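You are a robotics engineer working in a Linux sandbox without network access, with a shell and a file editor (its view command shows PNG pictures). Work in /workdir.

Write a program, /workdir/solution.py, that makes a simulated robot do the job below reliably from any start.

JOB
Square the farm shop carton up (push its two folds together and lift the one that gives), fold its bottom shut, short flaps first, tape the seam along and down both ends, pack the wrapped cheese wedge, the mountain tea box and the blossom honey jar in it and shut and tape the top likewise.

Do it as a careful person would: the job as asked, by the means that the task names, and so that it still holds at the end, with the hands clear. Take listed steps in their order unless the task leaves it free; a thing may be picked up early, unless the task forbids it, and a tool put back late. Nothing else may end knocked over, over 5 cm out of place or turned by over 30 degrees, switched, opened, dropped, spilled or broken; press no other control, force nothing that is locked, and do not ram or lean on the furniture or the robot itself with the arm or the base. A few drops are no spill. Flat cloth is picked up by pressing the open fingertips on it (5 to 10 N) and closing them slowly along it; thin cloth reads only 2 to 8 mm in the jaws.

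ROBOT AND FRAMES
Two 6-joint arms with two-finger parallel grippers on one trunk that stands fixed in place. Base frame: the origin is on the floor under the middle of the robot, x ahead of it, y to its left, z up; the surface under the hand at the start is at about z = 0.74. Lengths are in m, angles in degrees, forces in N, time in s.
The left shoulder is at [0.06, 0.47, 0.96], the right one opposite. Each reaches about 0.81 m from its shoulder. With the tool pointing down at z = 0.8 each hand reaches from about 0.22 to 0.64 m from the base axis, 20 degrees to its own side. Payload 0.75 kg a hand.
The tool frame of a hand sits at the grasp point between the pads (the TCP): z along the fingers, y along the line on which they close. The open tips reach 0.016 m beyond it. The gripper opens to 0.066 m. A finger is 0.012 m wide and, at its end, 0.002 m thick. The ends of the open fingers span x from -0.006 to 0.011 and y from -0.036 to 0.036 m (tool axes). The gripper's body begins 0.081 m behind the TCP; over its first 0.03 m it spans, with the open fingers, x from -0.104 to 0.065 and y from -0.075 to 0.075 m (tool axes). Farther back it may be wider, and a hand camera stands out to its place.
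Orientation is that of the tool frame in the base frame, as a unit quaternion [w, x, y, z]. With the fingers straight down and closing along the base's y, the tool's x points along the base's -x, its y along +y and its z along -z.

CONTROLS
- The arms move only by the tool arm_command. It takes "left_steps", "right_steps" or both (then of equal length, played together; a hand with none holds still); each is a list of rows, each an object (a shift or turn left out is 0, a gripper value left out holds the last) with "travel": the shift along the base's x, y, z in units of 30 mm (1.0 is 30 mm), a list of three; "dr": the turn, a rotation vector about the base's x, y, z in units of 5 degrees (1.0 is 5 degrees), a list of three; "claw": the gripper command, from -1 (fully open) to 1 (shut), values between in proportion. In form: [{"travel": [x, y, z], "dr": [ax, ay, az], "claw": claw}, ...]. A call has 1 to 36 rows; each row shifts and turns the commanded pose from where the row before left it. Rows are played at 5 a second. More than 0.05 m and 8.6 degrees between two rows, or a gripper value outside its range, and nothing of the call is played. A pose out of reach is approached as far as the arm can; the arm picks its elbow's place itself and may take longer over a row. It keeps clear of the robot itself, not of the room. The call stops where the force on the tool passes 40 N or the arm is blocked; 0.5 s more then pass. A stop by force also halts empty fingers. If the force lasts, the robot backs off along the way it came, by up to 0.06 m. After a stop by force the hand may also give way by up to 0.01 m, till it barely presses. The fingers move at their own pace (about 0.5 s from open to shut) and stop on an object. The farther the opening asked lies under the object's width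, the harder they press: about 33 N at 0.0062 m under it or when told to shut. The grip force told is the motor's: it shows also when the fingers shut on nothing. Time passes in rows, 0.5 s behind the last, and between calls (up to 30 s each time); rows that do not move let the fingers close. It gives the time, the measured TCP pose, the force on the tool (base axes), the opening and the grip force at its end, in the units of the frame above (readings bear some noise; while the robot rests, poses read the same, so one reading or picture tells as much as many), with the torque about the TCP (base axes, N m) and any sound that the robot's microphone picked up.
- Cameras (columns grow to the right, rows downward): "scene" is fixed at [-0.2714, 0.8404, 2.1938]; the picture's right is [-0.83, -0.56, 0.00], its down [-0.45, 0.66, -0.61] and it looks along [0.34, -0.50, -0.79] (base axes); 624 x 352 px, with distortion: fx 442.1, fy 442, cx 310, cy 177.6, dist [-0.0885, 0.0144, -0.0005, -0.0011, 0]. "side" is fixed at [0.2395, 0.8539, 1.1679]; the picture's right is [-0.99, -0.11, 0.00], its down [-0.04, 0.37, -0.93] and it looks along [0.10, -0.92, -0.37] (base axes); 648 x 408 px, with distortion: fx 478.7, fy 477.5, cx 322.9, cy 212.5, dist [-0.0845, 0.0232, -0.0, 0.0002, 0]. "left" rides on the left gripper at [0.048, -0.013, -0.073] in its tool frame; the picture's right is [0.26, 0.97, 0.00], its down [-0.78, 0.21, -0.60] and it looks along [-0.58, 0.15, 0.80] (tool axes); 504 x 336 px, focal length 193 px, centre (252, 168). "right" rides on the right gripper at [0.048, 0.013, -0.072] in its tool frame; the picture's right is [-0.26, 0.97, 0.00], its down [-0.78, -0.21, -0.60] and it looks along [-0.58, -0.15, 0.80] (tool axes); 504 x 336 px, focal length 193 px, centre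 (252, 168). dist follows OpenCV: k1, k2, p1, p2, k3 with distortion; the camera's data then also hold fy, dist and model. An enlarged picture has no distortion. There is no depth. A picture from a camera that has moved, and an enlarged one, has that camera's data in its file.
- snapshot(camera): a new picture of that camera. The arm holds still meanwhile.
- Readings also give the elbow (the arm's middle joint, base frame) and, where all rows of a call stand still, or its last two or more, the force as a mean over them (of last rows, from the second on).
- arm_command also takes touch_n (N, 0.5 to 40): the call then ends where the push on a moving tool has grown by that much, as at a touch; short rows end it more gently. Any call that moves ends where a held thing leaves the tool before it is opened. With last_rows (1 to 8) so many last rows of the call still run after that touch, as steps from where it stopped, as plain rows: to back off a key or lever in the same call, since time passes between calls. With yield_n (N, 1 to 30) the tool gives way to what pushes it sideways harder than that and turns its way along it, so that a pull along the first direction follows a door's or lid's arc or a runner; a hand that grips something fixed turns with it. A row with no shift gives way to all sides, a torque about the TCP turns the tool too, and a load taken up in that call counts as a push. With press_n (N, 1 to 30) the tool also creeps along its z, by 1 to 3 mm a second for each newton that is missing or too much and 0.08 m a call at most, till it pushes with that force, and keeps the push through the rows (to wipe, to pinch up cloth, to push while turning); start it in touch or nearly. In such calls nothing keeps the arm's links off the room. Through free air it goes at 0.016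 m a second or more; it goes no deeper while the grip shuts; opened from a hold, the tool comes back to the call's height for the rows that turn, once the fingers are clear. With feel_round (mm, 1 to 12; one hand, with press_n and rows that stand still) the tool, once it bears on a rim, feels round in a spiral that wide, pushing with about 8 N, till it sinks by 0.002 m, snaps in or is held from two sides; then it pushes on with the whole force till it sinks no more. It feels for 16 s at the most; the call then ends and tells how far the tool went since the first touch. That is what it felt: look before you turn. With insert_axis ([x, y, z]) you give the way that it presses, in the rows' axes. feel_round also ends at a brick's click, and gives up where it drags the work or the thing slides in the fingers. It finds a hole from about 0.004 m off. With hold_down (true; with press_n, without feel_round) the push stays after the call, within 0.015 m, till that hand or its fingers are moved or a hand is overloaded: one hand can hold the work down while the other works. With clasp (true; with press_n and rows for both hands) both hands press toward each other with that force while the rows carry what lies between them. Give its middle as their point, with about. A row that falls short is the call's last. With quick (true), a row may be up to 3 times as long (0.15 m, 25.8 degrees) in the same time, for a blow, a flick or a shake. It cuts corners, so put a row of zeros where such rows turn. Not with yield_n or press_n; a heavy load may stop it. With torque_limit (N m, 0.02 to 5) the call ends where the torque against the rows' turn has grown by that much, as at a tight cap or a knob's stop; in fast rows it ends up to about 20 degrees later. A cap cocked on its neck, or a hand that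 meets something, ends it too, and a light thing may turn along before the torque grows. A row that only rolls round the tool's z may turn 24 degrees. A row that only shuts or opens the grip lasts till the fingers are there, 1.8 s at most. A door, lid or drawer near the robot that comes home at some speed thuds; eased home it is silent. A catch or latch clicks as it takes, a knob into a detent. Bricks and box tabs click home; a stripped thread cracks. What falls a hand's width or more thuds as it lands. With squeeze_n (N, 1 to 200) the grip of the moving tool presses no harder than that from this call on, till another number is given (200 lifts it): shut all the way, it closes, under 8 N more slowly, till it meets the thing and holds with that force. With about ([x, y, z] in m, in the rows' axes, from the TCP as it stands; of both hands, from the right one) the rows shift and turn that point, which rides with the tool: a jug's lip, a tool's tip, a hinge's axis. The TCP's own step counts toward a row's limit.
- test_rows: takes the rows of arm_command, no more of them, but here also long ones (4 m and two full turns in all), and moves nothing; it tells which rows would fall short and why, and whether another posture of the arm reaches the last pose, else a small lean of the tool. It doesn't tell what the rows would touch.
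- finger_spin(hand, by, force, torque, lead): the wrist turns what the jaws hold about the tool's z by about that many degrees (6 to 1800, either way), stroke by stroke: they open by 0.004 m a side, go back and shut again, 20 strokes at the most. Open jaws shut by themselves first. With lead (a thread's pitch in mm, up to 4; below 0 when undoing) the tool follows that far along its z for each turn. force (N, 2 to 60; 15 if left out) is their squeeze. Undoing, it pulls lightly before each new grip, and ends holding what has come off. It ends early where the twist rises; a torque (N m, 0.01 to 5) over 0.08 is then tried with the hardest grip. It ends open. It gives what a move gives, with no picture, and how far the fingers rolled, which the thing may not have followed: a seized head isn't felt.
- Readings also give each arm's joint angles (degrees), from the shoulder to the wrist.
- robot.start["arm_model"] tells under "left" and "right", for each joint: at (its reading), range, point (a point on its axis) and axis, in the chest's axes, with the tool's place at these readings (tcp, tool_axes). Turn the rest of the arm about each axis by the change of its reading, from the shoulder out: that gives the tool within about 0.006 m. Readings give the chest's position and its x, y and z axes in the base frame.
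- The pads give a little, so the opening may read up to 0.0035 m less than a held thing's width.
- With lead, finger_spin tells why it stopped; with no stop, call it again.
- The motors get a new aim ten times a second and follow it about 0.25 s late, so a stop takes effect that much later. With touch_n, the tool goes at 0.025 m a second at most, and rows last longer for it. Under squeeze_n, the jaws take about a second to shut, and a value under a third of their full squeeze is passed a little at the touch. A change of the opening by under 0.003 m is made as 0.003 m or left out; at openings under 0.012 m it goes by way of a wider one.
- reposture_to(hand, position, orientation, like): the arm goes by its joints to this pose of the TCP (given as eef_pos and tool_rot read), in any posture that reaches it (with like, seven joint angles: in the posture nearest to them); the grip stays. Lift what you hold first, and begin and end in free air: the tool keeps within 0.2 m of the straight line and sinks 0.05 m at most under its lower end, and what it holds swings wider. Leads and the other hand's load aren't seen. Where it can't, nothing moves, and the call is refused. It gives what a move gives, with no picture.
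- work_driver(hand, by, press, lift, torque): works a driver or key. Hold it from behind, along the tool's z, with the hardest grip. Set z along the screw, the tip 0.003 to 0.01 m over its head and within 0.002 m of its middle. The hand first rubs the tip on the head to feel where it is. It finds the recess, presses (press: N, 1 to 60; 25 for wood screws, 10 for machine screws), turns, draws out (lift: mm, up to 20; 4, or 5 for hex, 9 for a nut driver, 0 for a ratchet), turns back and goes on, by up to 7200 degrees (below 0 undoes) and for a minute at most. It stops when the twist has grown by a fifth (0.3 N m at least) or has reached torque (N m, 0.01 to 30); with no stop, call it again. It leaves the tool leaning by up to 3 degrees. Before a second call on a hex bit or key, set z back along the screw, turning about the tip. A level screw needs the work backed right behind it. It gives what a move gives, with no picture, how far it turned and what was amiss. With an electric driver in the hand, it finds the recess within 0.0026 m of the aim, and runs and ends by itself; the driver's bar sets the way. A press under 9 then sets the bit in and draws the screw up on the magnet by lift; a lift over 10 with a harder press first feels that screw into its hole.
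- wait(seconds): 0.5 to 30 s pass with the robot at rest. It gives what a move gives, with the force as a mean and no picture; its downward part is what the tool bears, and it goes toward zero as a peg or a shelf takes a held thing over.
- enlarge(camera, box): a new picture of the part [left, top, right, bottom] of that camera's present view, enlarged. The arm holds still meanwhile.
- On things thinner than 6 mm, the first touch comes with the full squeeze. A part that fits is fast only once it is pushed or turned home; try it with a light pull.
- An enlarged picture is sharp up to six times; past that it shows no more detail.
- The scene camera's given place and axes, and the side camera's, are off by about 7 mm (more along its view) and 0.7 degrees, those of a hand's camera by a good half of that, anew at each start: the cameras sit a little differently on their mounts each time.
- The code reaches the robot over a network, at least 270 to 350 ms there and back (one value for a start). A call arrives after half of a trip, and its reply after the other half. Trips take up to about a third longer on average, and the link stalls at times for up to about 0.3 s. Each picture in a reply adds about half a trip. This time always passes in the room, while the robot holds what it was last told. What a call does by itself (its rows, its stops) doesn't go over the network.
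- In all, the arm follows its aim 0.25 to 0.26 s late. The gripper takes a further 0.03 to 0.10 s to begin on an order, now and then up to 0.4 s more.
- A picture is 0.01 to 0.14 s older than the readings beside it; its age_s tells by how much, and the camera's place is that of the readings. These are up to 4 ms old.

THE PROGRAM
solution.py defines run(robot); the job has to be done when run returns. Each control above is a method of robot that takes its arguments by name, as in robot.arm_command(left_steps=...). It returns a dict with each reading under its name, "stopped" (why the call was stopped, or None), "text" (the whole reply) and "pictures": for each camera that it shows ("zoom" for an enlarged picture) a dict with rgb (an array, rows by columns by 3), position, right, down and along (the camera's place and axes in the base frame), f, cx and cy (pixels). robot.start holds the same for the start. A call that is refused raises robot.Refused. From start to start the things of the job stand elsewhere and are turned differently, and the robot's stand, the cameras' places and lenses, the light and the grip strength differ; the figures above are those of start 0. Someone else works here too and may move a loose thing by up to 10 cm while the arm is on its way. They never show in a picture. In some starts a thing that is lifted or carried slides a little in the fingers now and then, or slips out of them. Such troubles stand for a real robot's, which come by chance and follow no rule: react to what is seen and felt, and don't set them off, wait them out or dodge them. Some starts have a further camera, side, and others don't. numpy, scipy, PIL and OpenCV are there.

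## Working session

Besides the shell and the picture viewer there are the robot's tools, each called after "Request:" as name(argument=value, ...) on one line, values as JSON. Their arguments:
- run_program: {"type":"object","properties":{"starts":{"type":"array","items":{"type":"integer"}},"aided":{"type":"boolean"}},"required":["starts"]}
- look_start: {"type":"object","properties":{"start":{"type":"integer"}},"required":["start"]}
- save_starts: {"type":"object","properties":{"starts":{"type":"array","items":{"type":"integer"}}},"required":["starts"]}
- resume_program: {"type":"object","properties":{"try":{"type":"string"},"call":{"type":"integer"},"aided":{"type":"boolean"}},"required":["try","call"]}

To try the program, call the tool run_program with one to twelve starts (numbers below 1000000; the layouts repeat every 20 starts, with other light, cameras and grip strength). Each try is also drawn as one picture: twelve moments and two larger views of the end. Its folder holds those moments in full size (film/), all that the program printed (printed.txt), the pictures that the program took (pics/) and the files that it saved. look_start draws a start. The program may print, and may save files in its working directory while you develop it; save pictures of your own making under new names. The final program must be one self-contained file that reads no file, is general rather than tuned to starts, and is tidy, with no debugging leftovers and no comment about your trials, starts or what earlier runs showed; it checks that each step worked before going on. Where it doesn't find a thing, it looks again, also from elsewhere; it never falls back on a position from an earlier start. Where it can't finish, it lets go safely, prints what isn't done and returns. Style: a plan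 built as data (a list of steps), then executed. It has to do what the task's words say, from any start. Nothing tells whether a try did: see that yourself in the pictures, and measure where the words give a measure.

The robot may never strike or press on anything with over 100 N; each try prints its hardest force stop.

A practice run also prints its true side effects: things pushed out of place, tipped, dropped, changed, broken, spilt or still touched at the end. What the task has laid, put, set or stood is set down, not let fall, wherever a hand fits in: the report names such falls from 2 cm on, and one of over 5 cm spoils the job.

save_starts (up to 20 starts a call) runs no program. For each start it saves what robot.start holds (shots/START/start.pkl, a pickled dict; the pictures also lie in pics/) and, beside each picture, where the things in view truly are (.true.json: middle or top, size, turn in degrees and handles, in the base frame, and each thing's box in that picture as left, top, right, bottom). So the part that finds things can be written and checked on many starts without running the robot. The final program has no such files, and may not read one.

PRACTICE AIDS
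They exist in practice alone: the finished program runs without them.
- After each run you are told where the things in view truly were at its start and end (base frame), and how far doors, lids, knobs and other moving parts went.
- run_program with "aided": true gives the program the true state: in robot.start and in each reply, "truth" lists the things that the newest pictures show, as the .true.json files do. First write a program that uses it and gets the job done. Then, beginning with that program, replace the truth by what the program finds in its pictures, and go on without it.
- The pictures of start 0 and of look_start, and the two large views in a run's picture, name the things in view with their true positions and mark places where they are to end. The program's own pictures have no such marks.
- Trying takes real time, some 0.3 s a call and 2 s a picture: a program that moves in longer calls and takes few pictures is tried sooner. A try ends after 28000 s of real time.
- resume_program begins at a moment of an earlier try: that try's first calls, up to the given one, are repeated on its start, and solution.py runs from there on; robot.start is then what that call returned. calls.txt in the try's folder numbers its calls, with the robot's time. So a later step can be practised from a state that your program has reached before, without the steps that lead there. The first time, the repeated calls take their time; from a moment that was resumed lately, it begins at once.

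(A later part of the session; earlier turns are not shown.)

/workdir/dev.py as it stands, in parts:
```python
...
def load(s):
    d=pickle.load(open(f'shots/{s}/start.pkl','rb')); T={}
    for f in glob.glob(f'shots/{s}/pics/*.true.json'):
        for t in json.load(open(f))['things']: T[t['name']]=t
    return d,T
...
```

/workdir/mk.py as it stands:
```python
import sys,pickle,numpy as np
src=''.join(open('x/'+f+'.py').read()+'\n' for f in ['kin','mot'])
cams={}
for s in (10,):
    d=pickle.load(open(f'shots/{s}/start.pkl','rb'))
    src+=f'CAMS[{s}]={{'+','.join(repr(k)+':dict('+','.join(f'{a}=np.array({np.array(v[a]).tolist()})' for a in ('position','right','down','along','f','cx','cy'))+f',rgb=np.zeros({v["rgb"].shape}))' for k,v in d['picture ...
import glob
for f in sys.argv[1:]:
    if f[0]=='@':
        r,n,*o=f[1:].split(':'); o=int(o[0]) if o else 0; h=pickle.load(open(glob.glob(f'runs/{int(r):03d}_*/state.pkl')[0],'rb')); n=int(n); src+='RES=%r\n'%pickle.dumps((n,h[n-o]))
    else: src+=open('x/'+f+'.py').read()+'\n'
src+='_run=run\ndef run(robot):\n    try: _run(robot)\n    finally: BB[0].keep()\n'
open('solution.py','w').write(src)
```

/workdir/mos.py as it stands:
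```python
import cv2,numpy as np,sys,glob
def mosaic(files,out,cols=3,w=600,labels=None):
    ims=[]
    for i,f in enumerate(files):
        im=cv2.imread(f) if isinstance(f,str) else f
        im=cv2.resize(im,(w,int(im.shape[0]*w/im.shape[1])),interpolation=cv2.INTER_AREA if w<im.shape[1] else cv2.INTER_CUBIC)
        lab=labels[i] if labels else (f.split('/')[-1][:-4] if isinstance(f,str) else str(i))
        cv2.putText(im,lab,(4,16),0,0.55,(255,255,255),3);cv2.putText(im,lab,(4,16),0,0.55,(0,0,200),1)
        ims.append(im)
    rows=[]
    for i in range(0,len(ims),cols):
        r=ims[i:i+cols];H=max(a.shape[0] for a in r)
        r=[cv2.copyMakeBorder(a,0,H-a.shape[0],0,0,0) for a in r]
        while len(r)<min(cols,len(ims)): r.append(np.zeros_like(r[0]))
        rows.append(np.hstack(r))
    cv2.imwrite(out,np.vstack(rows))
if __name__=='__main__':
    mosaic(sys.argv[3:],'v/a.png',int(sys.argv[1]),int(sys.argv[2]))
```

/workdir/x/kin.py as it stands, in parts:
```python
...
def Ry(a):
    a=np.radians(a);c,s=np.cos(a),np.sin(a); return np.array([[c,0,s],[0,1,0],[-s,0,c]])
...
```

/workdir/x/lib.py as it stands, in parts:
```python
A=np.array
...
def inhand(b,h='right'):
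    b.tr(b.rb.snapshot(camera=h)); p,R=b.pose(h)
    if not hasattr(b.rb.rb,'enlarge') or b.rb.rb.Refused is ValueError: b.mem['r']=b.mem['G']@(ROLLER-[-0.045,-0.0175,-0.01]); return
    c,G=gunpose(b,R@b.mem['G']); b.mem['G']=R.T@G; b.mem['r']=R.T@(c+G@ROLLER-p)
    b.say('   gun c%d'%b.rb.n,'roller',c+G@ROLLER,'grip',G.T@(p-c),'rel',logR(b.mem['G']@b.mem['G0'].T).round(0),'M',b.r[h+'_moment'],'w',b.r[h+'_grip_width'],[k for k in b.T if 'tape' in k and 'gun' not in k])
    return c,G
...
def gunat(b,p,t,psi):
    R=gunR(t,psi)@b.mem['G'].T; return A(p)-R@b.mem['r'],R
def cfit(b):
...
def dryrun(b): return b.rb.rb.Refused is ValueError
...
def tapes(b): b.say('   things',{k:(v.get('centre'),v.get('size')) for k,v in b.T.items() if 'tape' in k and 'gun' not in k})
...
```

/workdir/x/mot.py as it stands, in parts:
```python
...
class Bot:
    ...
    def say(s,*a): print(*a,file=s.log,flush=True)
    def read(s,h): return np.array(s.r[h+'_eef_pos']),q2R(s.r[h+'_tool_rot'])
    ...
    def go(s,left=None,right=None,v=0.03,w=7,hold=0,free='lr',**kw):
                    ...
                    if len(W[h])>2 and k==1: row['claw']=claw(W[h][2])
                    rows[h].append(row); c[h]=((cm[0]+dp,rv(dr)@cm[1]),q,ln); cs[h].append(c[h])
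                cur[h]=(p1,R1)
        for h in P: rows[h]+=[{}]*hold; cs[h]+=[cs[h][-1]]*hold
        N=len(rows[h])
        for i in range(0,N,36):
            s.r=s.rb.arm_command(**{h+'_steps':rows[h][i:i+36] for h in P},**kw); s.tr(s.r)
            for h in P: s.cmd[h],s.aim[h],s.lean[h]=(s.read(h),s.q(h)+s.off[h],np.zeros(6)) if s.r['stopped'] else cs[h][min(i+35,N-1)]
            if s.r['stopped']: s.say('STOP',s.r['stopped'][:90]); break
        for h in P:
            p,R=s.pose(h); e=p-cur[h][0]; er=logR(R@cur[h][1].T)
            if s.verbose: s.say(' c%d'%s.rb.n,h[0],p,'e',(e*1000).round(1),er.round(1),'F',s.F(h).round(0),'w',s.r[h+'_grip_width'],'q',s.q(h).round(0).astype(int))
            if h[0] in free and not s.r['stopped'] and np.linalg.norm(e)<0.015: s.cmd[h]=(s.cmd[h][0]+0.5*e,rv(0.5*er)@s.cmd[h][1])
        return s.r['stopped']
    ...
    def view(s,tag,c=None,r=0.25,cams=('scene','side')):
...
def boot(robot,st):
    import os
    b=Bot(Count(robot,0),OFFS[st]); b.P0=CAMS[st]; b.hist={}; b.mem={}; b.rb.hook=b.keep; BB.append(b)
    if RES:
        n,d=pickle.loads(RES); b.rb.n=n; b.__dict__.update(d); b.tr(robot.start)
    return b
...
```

Request:
resume_program(try="029_start10", call=167, aided=true)

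```text
start 10: the program ran to its end; ended at 409 s after 19 calls; force stops 0; side effects: parcel back bottom is still touched; parcel front bottom is still touched; parcel gun is still touched; picture: runs/030_start10/film.png
truly, at the start (base frame, m): farm shop carton middle [0.375, -0.125, 0.742], turned -90.0 degrees; wrapped cheese wedge middle [0.377, 0.276, 0.76], turned -153.0 degrees; farm shop carton inside top [0.33, -0.125, 0.818], turned -90.0 degrees; mountain tea box middle [0.527, 0.107, 0.76], turned -171.0 degrees; blossom honey jar middle [0.384, 0.109, 0.771], turned -175.0 degrees; farm shop carton left bottom flap middle [0.29, -0.09, 0.748], turned to 0.0 degrees (shut 90.0, open 0.0); farm shop carton left wall middle [0.375, -0.09, 0.748], turned to 2.0 degrees (shut 90.0, open 0.0); farm shop carton front bottom flap middle [0.286, -0.125, 0.742], turned to 0.0 degrees (shut 90.0, open 0.0); farm shop carton left top flap middle [0.46, -0.09, 0.748], turned to 0.0 degrees (shut 90.0, open 0.0); farm shop carton front top flap middle [0.464, -0.125, 0.742], turned to 0.0 degrees (shut 90.0, open 0.0); farm shop carton back bottom flap middle [0.286, -0.275, 0.751], turned to 0.0 degrees (shut 90.0, open 0.0); farm shop carton back wall middle [0.375, -0.275, 0.751], turned to 178.0 degrees (shut 90.0, open 0.0); farm shop carton right bottom flap middle [0.29, -0.31, 0.744], turned to -0.0 degrees (shut 90.0, open 0.0); farm shop carton right wall middle [0.375, -0.31, 0.744], turned to 2.0 degrees (shut 90.0, open 0.0); farm shop carton back top flap middle [0.464, -0.275, 0.751], turned to 0.0 degrees (shut 90.0, open 0.0); farm shop carton right top flap middle [0.46, -0.31, 0.744], turned to -0.0 degrees (shut 90.0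, open 0.0)
truly, at the end (base frame, m): farm shop carton middle [0.371, -0.122, 0.866], turned -1.0 degrees; wrapped cheese wedge middle [0.441, 0.368, 0.76], turned 180.0 degrees; farm shop carton inside top [0.373, -0.045, 0.911], turned -1.0 degrees; mountain tea box middle [0.58, 0.296, 0.76], turned -171.0 degrees; blossom honey jar middle [0.3, 0.38, 0.771], turned -145.0 degrees; farm shop carton left bottom flap middle [0.296, -0.042, 0.913], turned to 90.8 degrees (shut 90.0, open 0.0); farm shop carton left wall middle [0.258, -0.043, 0.866], turned to 92.1 degrees (shut 90.0, open 0.0); farm shop carton back bottom flap middle [0.368, -0.006, 0.918], turned to 88.8 degrees (shut 90.0, open 0.0); red tape gun middle [0.537, -0.044, 0.99], turned -17.0 degrees; farm shop carton front bottom flap middle [0.372, -0.084, 0.918], turned to 88.5 degrees (shut 90.0, open 0.0); farm shop carton back wall middle [0.369, 0.032, 0.866], turned to 87.9 degrees (shut 90.0, open 0.0); farm shop carton right bottom flap middle [0.443, -0.048, 0.911], turned to 92.9 degrees (shut 90.0, open 0.0); farm shop carton left top flap middle [0.258, -0.043, 0.781], turned to 0.0 degrees (shut 90.0, open 0.0); farm shop carton right wall middle [0.482, -0.047, 0.866], turned to 92.1 degrees (shut 90.0, open 0.0); farm shop carton back top flap middle [0.369, 0.033, 0.778], turned to -1.1 degrees (shut 90.0, open 0.0); farm shop carton front top flap middle [0.371, -0.119, 0.778], turned to 4.4 degrees (shut 90.0, open 0.0)
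truly, parts that move: farm shop carton left bottom flap turns from 90 (shut) to 0 (open) degrees: 0 at the start, 0 to 149.1 on the way, 90.8 at the end; farm shop carton left wall turns from 90 (shut) to 0 (open) degrees: 2 at the start, 2 to 92.4 on the way, 92.1 at the end; farm shop carton front bottom flap turns from 90 (shut) to 0 (open) degrees: 0 at the start, -1.5 to 88.5 on the way, 88.5 at the end; farm shop carton left top flap turns from 90 (shut) to 0 (open) degrees: 0 at the start, 0 to 0 on the way, 0 at the end; farm shop carton front top flap turns from 90 (shut) to 0 (open) degrees: 0 at the start, 0 to 4.4 on the way, 4.4 at the end; farm shop carton back bottom flap turns from 90 (shut) to 0 (open) degrees: 0 at the start, 0 to 88.8 on the way, 88.8 at the end; farm shop carton back wall turns from 90 (shut) to 0 (open) degrees: 178 at the start, 87.6 to 178 on the way, 87.9 at the end; farm shop carton right bottom flap turns from 90 (shut) to 0 (open) degrees: -0 at the start, -0 to 152.8 on the way, 92.9 at the end
```

```bash
cd /workdir; cat runs/030_start10/log.txt | cut -c1-150 ; python3 mos.py 3 600 runs/030_start10/v*.png
```

```text
 c168 l [ 0.297 -0.036  0.936] e [ 6.2  0.1 11.2] [-0.8 -1.4  0.2] F [-2.  8.  8.] w 0.0398 q [-75  36  65  30  71  97]
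 c169 r [ 0.327 -0.499  0.952] e [-3.3  0.7  2.2] [-0.1  0.3 -0.1] F [ 7. -1.  0.] w 0.0658 q [ -5 -13 125  -4  70  -8]
 c171 r [ 0.353 -0.56   0.801] e [0.2 0.6 1.6] [-0.2  1.1 -0. ] F [-0.  0.  4.] w 0.0658 q [-16  13 129  -5  40 152]
 c172 r [ 0.352 -0.561  0.759] e [-0.9  0.5  0.2] [-0.1  0.7 -0.4] F [-0.  0.  4.] w 0.0658 q [-16  20 130  -5  32 152]
 grip right 0.0217 22.9 None
 c174 r [ 0.435 -0.563  1.006] e [ 2.3 -1.7 -2.6] [-0.2  0.6  0.2] F [-10.   2.  -7.] w 0.0217 q [-13   6  92  -5  84 154]
   gun c175 roller [ 0.585 -0.576  0.878] grip [-0.052 -0.011 -0.011] rel [ -5. -45.  -2.] M [-0.19, -0.08, 0.07] w 0.0217 []
  CARTON c176 [ 0.37  -0.045  0.866] X [-1.    0.02  0.  ] Z [-0.  0. -1.] th 92.1 bbf=88 btf=-1 fbf=88 ftf=4 lbf=91 rbf=93
 c178 r [ 0.523 -0.191  1.104] e [ 3.4  2.9 -4.1] [-0.6  0.9 -0. ] F [-11.  -4.  -8.] w 0.0217 q [ 19  18  68  36  72 -79]
   gun c179 roller [ 0.518 -0.205  0.904] grip [-0.053 -0.015 -0.021] rel [  3. -47.   0.] M [-0.14, 0.21, 0.13] w 0.0217 []
 c180 r [ 0.522 -0.02   1.056] e [  1.8   3.  -12.7] [-1.2  1.1  0.3] F [ 5.  3. -2.] w 0.0217 q [ 36  46  28  27  78 -62]
   gun c181 roller [ 0.515 -0.046  0.86 ] grip [-0.051 -0.015 -0.022] rel [  2. -47.   0.] M [-0.05, 0.27, 0.08] w 0.0217 []
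 c182 r [ 0.515 -0.021  1.037] e [  4.6   1.5 -29.3] [-2.1  2.6  0.2] F [23. 18. -3.] w 0.0217 q [ 37  43  37  27  74 -63]
   gun c183 roller [ 0.503 -0.05   0.842] grip [-0.052 -0.015 -0.021] rel [  2. -47.   0.] M [-0.07, 0.38, 0.12] w 0.0217 []
# pre c186 [0.371, -0.122, 0.866] -1.0 90 bbf=89 btf=-1 fbf=88 ftf=4 lbf=91 rbf=93 rw=92
```

View /workdir/v/a.png

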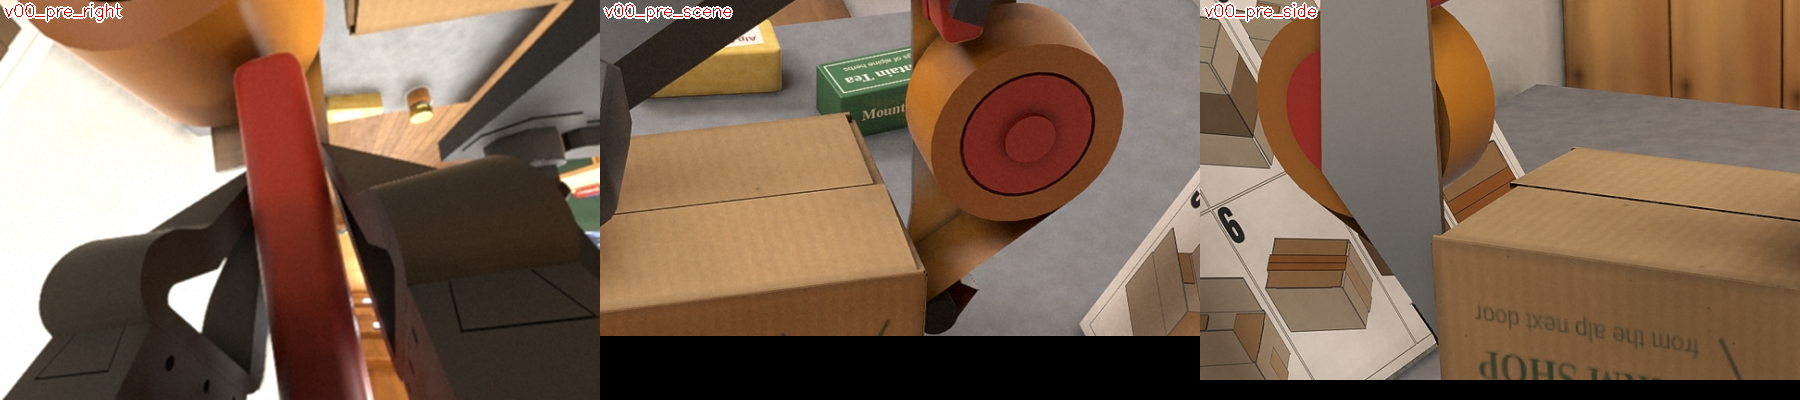

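```bash
cd /workdir; python3 - <<'E'
s=open('x/mot.py').read()
s=s.replace("            if s.r['stopped']: s.say('STOP'","            if 'reach' in s.r.get('text','') or 'short' in s.r.get('text',''): s.say('TEXT',s.r['text'][:300].replace('\\n',' '))\n            if s.r['stopped']: s.say('STOP'")
s=s.replace("np.linalg.norm(e)<0.015","np.linalg.norm(e)<0.04")
open('x/mot.py','w').write(s)
E
cat > x/e19.py <<'E'
def run(robot):
    b=boot(robot,10); T=[-1,0,0]; b.load['right']=(0.4,A([0.04,0,0.05])); y=-0.046; xw=0.4835; zt=0.9195
    if dryrun(b): b.mem['G']=Ry(-47)@b.mem['G0']
    inhand(b)
    b.go(right=[gunat(b,[xw+0.028,y-0.08,0.885],T,76),gunat(b,[xw+0.028,y,0.88],T,76)],v=0.015,hold=2)
    for k in range(2): b.go(right=gunat(b,[xw+0.024-0.004*k,y,0.878],T,78),hold=1); inhand(b)
    V=lambda tag,x,cams=('scene',): (inhand(b),cfit(b),b.view(tag,[x,y,0.91],0.12,cams=cams),tapes(b))
    b.go(right=gunat(b,[xw+0.006,y,0.878],T,78),v=0.003,hold=4,free=''); V('touch',xw)
    b.go(right=gunat(b,[xw+0.008,y,0.915],T,76),v=0.005,hold=1,free=''); V('up',xw)
    b.go(right=[gunat(b,[xw+0.007,y,0.927],T,72),gunat(b,[xw-0.002,y,0.932],T,70),gunat(b,[xw-0.02,y,0.929],T,68)],v=0.004,hold=1,free=''); V('edge',xw)
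    b.go(right=gunat(b,[xw-0.1,y,0.928],T,70),v=0.005,hold=1,free=''); V('mid',xw-0.05,('scene','side','left'))
E
python3 mk.py lib e19 @30:179 && python3 dry.py 2>&1| cut -c1-80 | tail -9
```

```text
 c181 r [ 0.499 -0.034  1.08 ] [ 38  30  54  27  62 -68]
 c182 r [ 0.503 -0.036  1.074] [ 37  32  52  28  65 -67]
 c184 r [ 0.496 -0.037  1.077] [ 37  30  55  27  64 -67]
 c186 r [ 0.482 -0.036  1.072] [ 38  27  59  27  62 -68]
 c193 r [ 0.477 -0.036  1.114] [ 39  26  54  24  66 -64]
 c200 r [ 0.424 -0.037  1.117] [ 45  13  74  19  52 -65]
 c207 r [ 0.351 -0.038  1.115] [ 52   4  86  15  47 -57]
```

Request:
resume_program(try="030_start10", call=179, aided=true)

```text
start 10: the program ran to its end; ended at 429 s after 24 calls; force stops 0; side effects: parcel back bottom is still touched; parcel front bottom is still touched; parcel gun is still touched; picture: runs/031_start10/film.png
truly, at the start (base frame, m): farm shop carton middle [0.375, -0.125, 0.742], turned -90.0 degrees; wrapped cheese wedge middle [0.377, 0.276, 0.76], turned -153.0 degrees; farm shop carton inside top [0.33, -0.125, 0.818], turned -90.0 degrees; mountain tea box middle [0.527, 0.107, 0.76], turned -171.0 degrees; blossom honey jar middle [0.384, 0.109, 0.771], turned -175.0 degrees; farm shop carton left bottom flap middle [0.29, -0.09, 0.748], turned to 0.0 degrees (shut 90.0, open 0.0); farm shop carton left wall middle [0.375, -0.09, 0.748], turned to 2.0 degrees (shut 90.0, open 0.0); farm shop carton front bottom flap middle [0.286, -0.125, 0.742], turned to 0.0 degrees (shut 90.0, open 0.0); farm shop carton left top flap middle [0.46, -0.09, 0.748], turned to 0.0 degrees (shut 90.0, open 0.0); farm shop carton front top flap middle [0.464, -0.125, 0.742], turned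 to 0.0 degrees (shut 90.0, open 0.0); farm shop carton back bottom flap middle [0.286, -0.275, 0.751], turned to 0.0 degrees (shut 90.0, open 0.0); farm shop carton back wall middle [0.375, -0.275, 0.751], turned to 178.0 degrees (shut 90.0, open 0.0); farm shop carton right bottom flap middle [0.29, -0.31, 0.744], turned to -0.0 degrees (shut 90.0, open 0.0); farm shop carton right wall middle [0.375, -0.31, 0.744], turned to 2.0 degrees (shut 90.0, open 0.0); farm shop carton back top flap middle [0.464, -0.275, 0.751], turned to 0.0 degrees (shut 90.0, open 0.0); farm shop carton right top flap middle [0.46, -0.31, 0.744], turned to -0.0 degrees (shut 90.0, open 0.0)
truly, at the end (base frame, m): farm shop carton middle [0.371, -0.122, 0.866], turned -1.0 degrees; wrapped cheese wedge middle [0.441, 0.368, 0.76], turned 180.0 degrees; farm shop carton inside top [0.373, -0.045, 0.911], turned -1.0 degrees; mountain tea box middle [0.58, 0.296, 0.76], turned -171.0 degrees; blossom honey jar middle [0.3, 0.38, 0.771], turned -145.0 degrees; farm shop carton left bottom flap middle [0.296, -0.042, 0.913], turned to 90.8 degrees (shut 90.0, open 0.0); farm shop carton left wall middle [0.258, -0.043, 0.866], turned to 92.1 degrees (shut 90.0, open 0.0); farm shop carton back bottom flap middle [0.368, -0.006, 0.917], turned to 89.7 degrees (shut 90.0, open 0.0); red tape gun middle [0.387, -0.046, 1.082], turned -1.0 degrees; farm shop carton front bottom flap middle [0.372, -0.084, 0.918], turned to 89.3 degrees (shut 90.0, open 0.0); farm shop carton back wall middle [0.369, 0.032, 0.866], turned to 87.9 degrees (shut 90.0, open 0.0); farm shop carton right bottom flap middle [0.443, -0.048, 0.911], turned to 92.9 degrees (shut 90.0, open 0.0); farm shop carton left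 top flap middle [0.258, -0.043, 0.781], turned to 0.0 degrees (shut 90.0, open 0.0); farm shop carton back top flap middle [0.369, 0.033, 0.778], turned to -1.1 degrees (shut 90.0, open 0.0); farm shop carton front top flap middle [0.371, -0.119, 0.778], turned to 4.3 degrees (shut 90.0, open 0.0); farm shop carton right wall middle [0.482, -0.047, 0.866], turned to 92.1 degrees (shut 90.0, open 0.0)
truly, parts that move: farm shop carton left bottom flap turns from 90 (shut) to 0 (open) degrees: 0 at the start, 0 to 90.8 on the way, 90.8 at the end; farm shop carton left wall turns from 90 (shut) to 0 (open) degrees: 2 at the start, 2 to 92.4 on the way, 92.1 at the end; farm shop carton front bottom flap turns from 90 (shut) to 0 (open) degrees: 0 at the start, 0 to 89.3 on the way, 89.3 at the end; farm shop carton left top flap turns from 90 (shut) to 0 (open) degrees: 0 at the start, 0 to 0 on the way, 0 at the end; farm shop carton front top flap turns from 90 (shut) to 0 (open) degrees: 0 at the start, 0 to 4.4 on the way, 4.3 at the end; farm shop carton back bottom flap turns from 90 (shut) to 0 (open) degrees: 0 at the start, 0 to 89.7 on the way, 89.7 at the end; farm shop carton back wall turns from 90 (shut) to 0 (open) degrees: 178 at the start, 87.6 to 178 on the way, 87.9 at the end; farm shop carton right bottom flap turns from 90 (shut) to 0 (open) degrees: -0 at the start, -0 to 92.9 on the way, 92.9 at the end
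```

```bash
cd /workdir; cat runs/031_start10/log.txt | cut -c1-250 ; python3 mos.py 3 500 runs/031_start10/v*.png
```

```text
   gun c180 roller [ 0.518 -0.205  0.904] grip [-0.053 -0.015 -0.021] rel [  3. -47.   0.] M [-0.12, 0.23, 0.11] w 0.0217 []
 c181 r [ 0.501 -0.022  1.071] e [ 1.2  2.6 -7.5] [-0.7  1.1  0.1] F [-16. -12. -11.] w 0.0217 q [ 38  36  45  26  69 -66]
 c182 r [ 0.506 -0.026  1.073] e [ 3.5 -1.2 -3.4] [-0.4  0.5 -0.2] F [-15. -11. -10.] w 0.0217 q [ 37  37  42  27  72 -65]
   gun c183 roller [ 0.508 -0.051  0.877] grip [-0.051 -0.014 -0.021] rel [ -0. -47.  -1.] M [0.14, -0.12, -0.14] w 0.0217 []
 c184 r [ 0.501 -0.022  1.062] e [  0.7   2.8 -13.5] [-1.1  1.2  0. ] F [19. 13.  1.] w 0.0217 q [ 38  35  47  26  67 -63]
   gun c185 roller [ 0.5   -0.047  0.865] grip [-0.051 -0.014 -0.022] rel [ -1. -47.  -1.] M [-0.02, 0.39, 0.13] w 0.0217 []
 c186 r [ 0.491 -0.027  1.07 ] e [ 4.7 -2.7 -5.2] [-0.7 -0.  -0. ] F [17. 12.  0.] w 0.0217 q [ 39  31  54  25  63 -64]
   gun c187 roller [ 0.494 -0.049  0.873] grip [-0.051 -0.015 -0.021] rel [  1. -47.  -0.] M [-0.03, 0.22, 0.18] w 0.0217 []
  CARTON c188 [ 0.37  -0.045  0.866] X [-1.    0.02 -0.  ] Z [ 0. -0. -1.] th 92.1 bbf=89 btf=-1 fbf=89 ftf=4 lbf=91 rbf=93
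# touch c189 [0.371, -0.122, 0.866] -1.0 90 bbf=89 btf=-1 fbf=89 ftf=4 lbf=91 rbf=93 rw=92
   things {}
 c190 r [ 0.484 -0.024  1.111] e [ 3.4  0.5 -0.7] [-0.1  0.2 -0.3] F [-1. -2. -9.] w 0.0217 q [ 39  31  46  23  70 -61]
   gun c191 roller [ 0.496 -0.047  0.915] grip [-0.051 -0.016 -0.022] rel [  2. -47.  -0.] M [0.31, 0.01, -0.05] w 0.0217 []
  CARTON c192 [ 0.37  -0.045  0.866] X [-1.    0.02  0.  ] Z [-0. -0. -1.] th 92.1 bbf=89 btf=-1 fbf=89 ftf=4 lbf=91 rbf=93
# up c193 [0.371, -0.122, 0.866] -1.0 90 bbf=89 btf=-1 fbf=89 ftf=4 lbf=91 rbf=93 rw=92
   things {}
 c194 r [ 0.429 -0.024  1.123] e [3.9 0.5 1.5] [-0.3 -0.1  0.1] F [13. 11.  1.] w 0.0217 q [ 45  18  66  19  57 -64]
   gun c195 roller [ 0.466 -0.048  0.931] grip [-0.051 -0.016 -0.022] rel [  0. -47.  -0.] M [-0.15, 0.38, 0.1] w 0.0217 []
  CARTON c196 [ 0.37  -0.045  0.866] X [-1.    0.02  0.  ] Z [-0. -0. -1.] th 92.1 bbf=89 btf=-1 fbf=89 ftf=4 lbf=91 rbf=93
# edge c197 [0.371, -0.122, 0.866] -1.0 90 bbf=89 btf=-1 fbf=89 ftf=4 lbf=91 rbf=93 rw=92
   things {}
 c198 r [ 0.354 -0.024  1.124] e [ 3.3 -0.1  2.1] [-0.6 -0.1  0.1] F [ 9. 11.  1.] w 0.0217 q [ 53   7  81  14  51 -55]
   gun c199 roller [ 0.388 -0.046  0.931] grip [-0.051 -0.016 -0.021] rel [  2. -47.  -0.] M [-0.15, 0.38, 0.07] w 0.0217 []
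  CARTON c200 [ 0.37  -0.045  0.866] X [-1.    0.02  0.  ] Z [-0. -0. -1.] th 92.1 bbf=90 btf=-1 fbf=89 ftf=4 lbf=91 rbf=93
# mid c203 [0.371, -0.122, 0.866] -1.0 90 bbf=90 btf=-1 fbf=89 ftf=4 lbf=91 rbf=93 rw=92
   things {}
```

View /workdir/v/a.png

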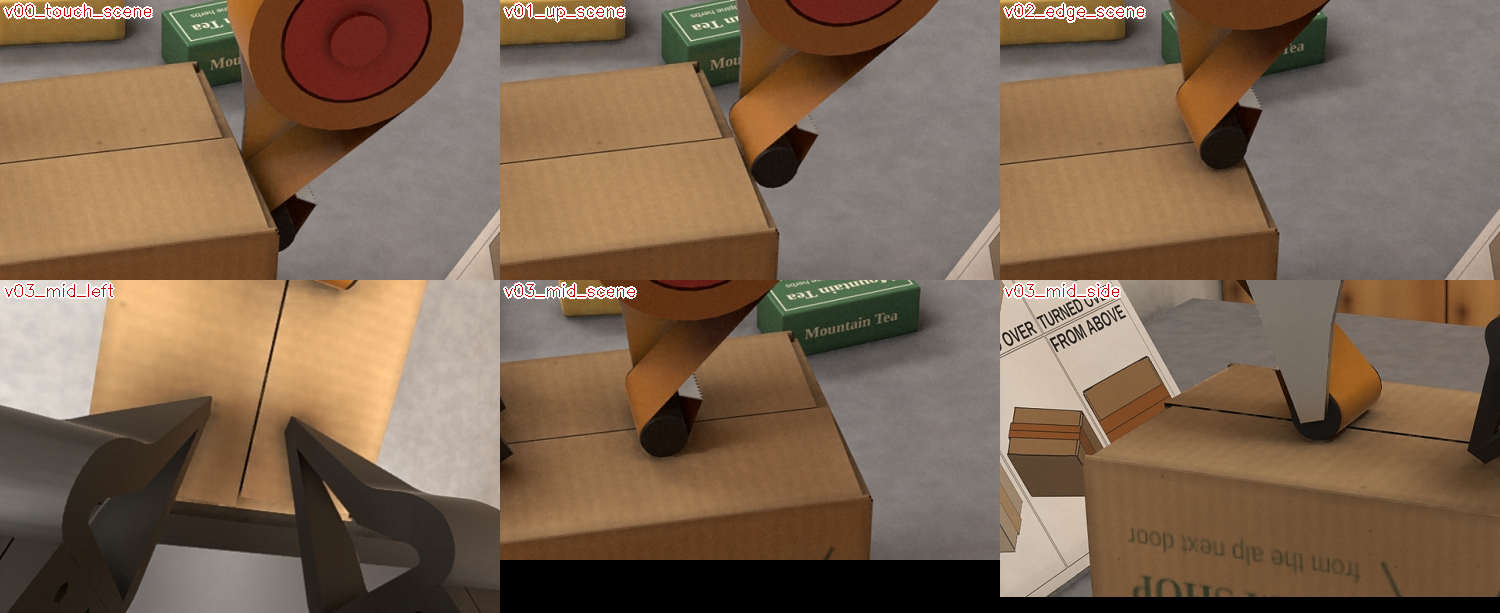

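```bash
cd /workdir; ls; ls x; wc -l x/*
```

```text
cal1.py
cal2.py
dev.py
dry.py
grid.py
mk.py
mos.py
pics
plot.py
runs
shots
solution.py
start0
v
x
e1.py
e10.py
e11.py
e12.py
e13.py
e14.py
e15.py
e16.py
e17.py
e18.py
e19.py
e2.py
e3.py
e4.py
e5.py
e6.py
e7.py
e8.py
e9.py
kin.py
lib.py
mot.py
   37 x/e1.py
   17 x/e10.py
   19 x/e11.py
   19 x/e12.py
   11 x/e13.py
   19 x/e14.py
   13 x/e15.py
   24 x/e16.py
   29 x/e17.py
    6 x/e18.py
   11 x/e19.py
   29 x/e2.py
   12 x/e3.py
   15 x/e4.py
   30 x/e5.py
   19 x/e6.py
   17 x/e7.py
   10 x/e8.py
   26 x/e9.py
   38 x/kin.py
   98 x/lib.py
   93 x/mot.py
  592 total
```

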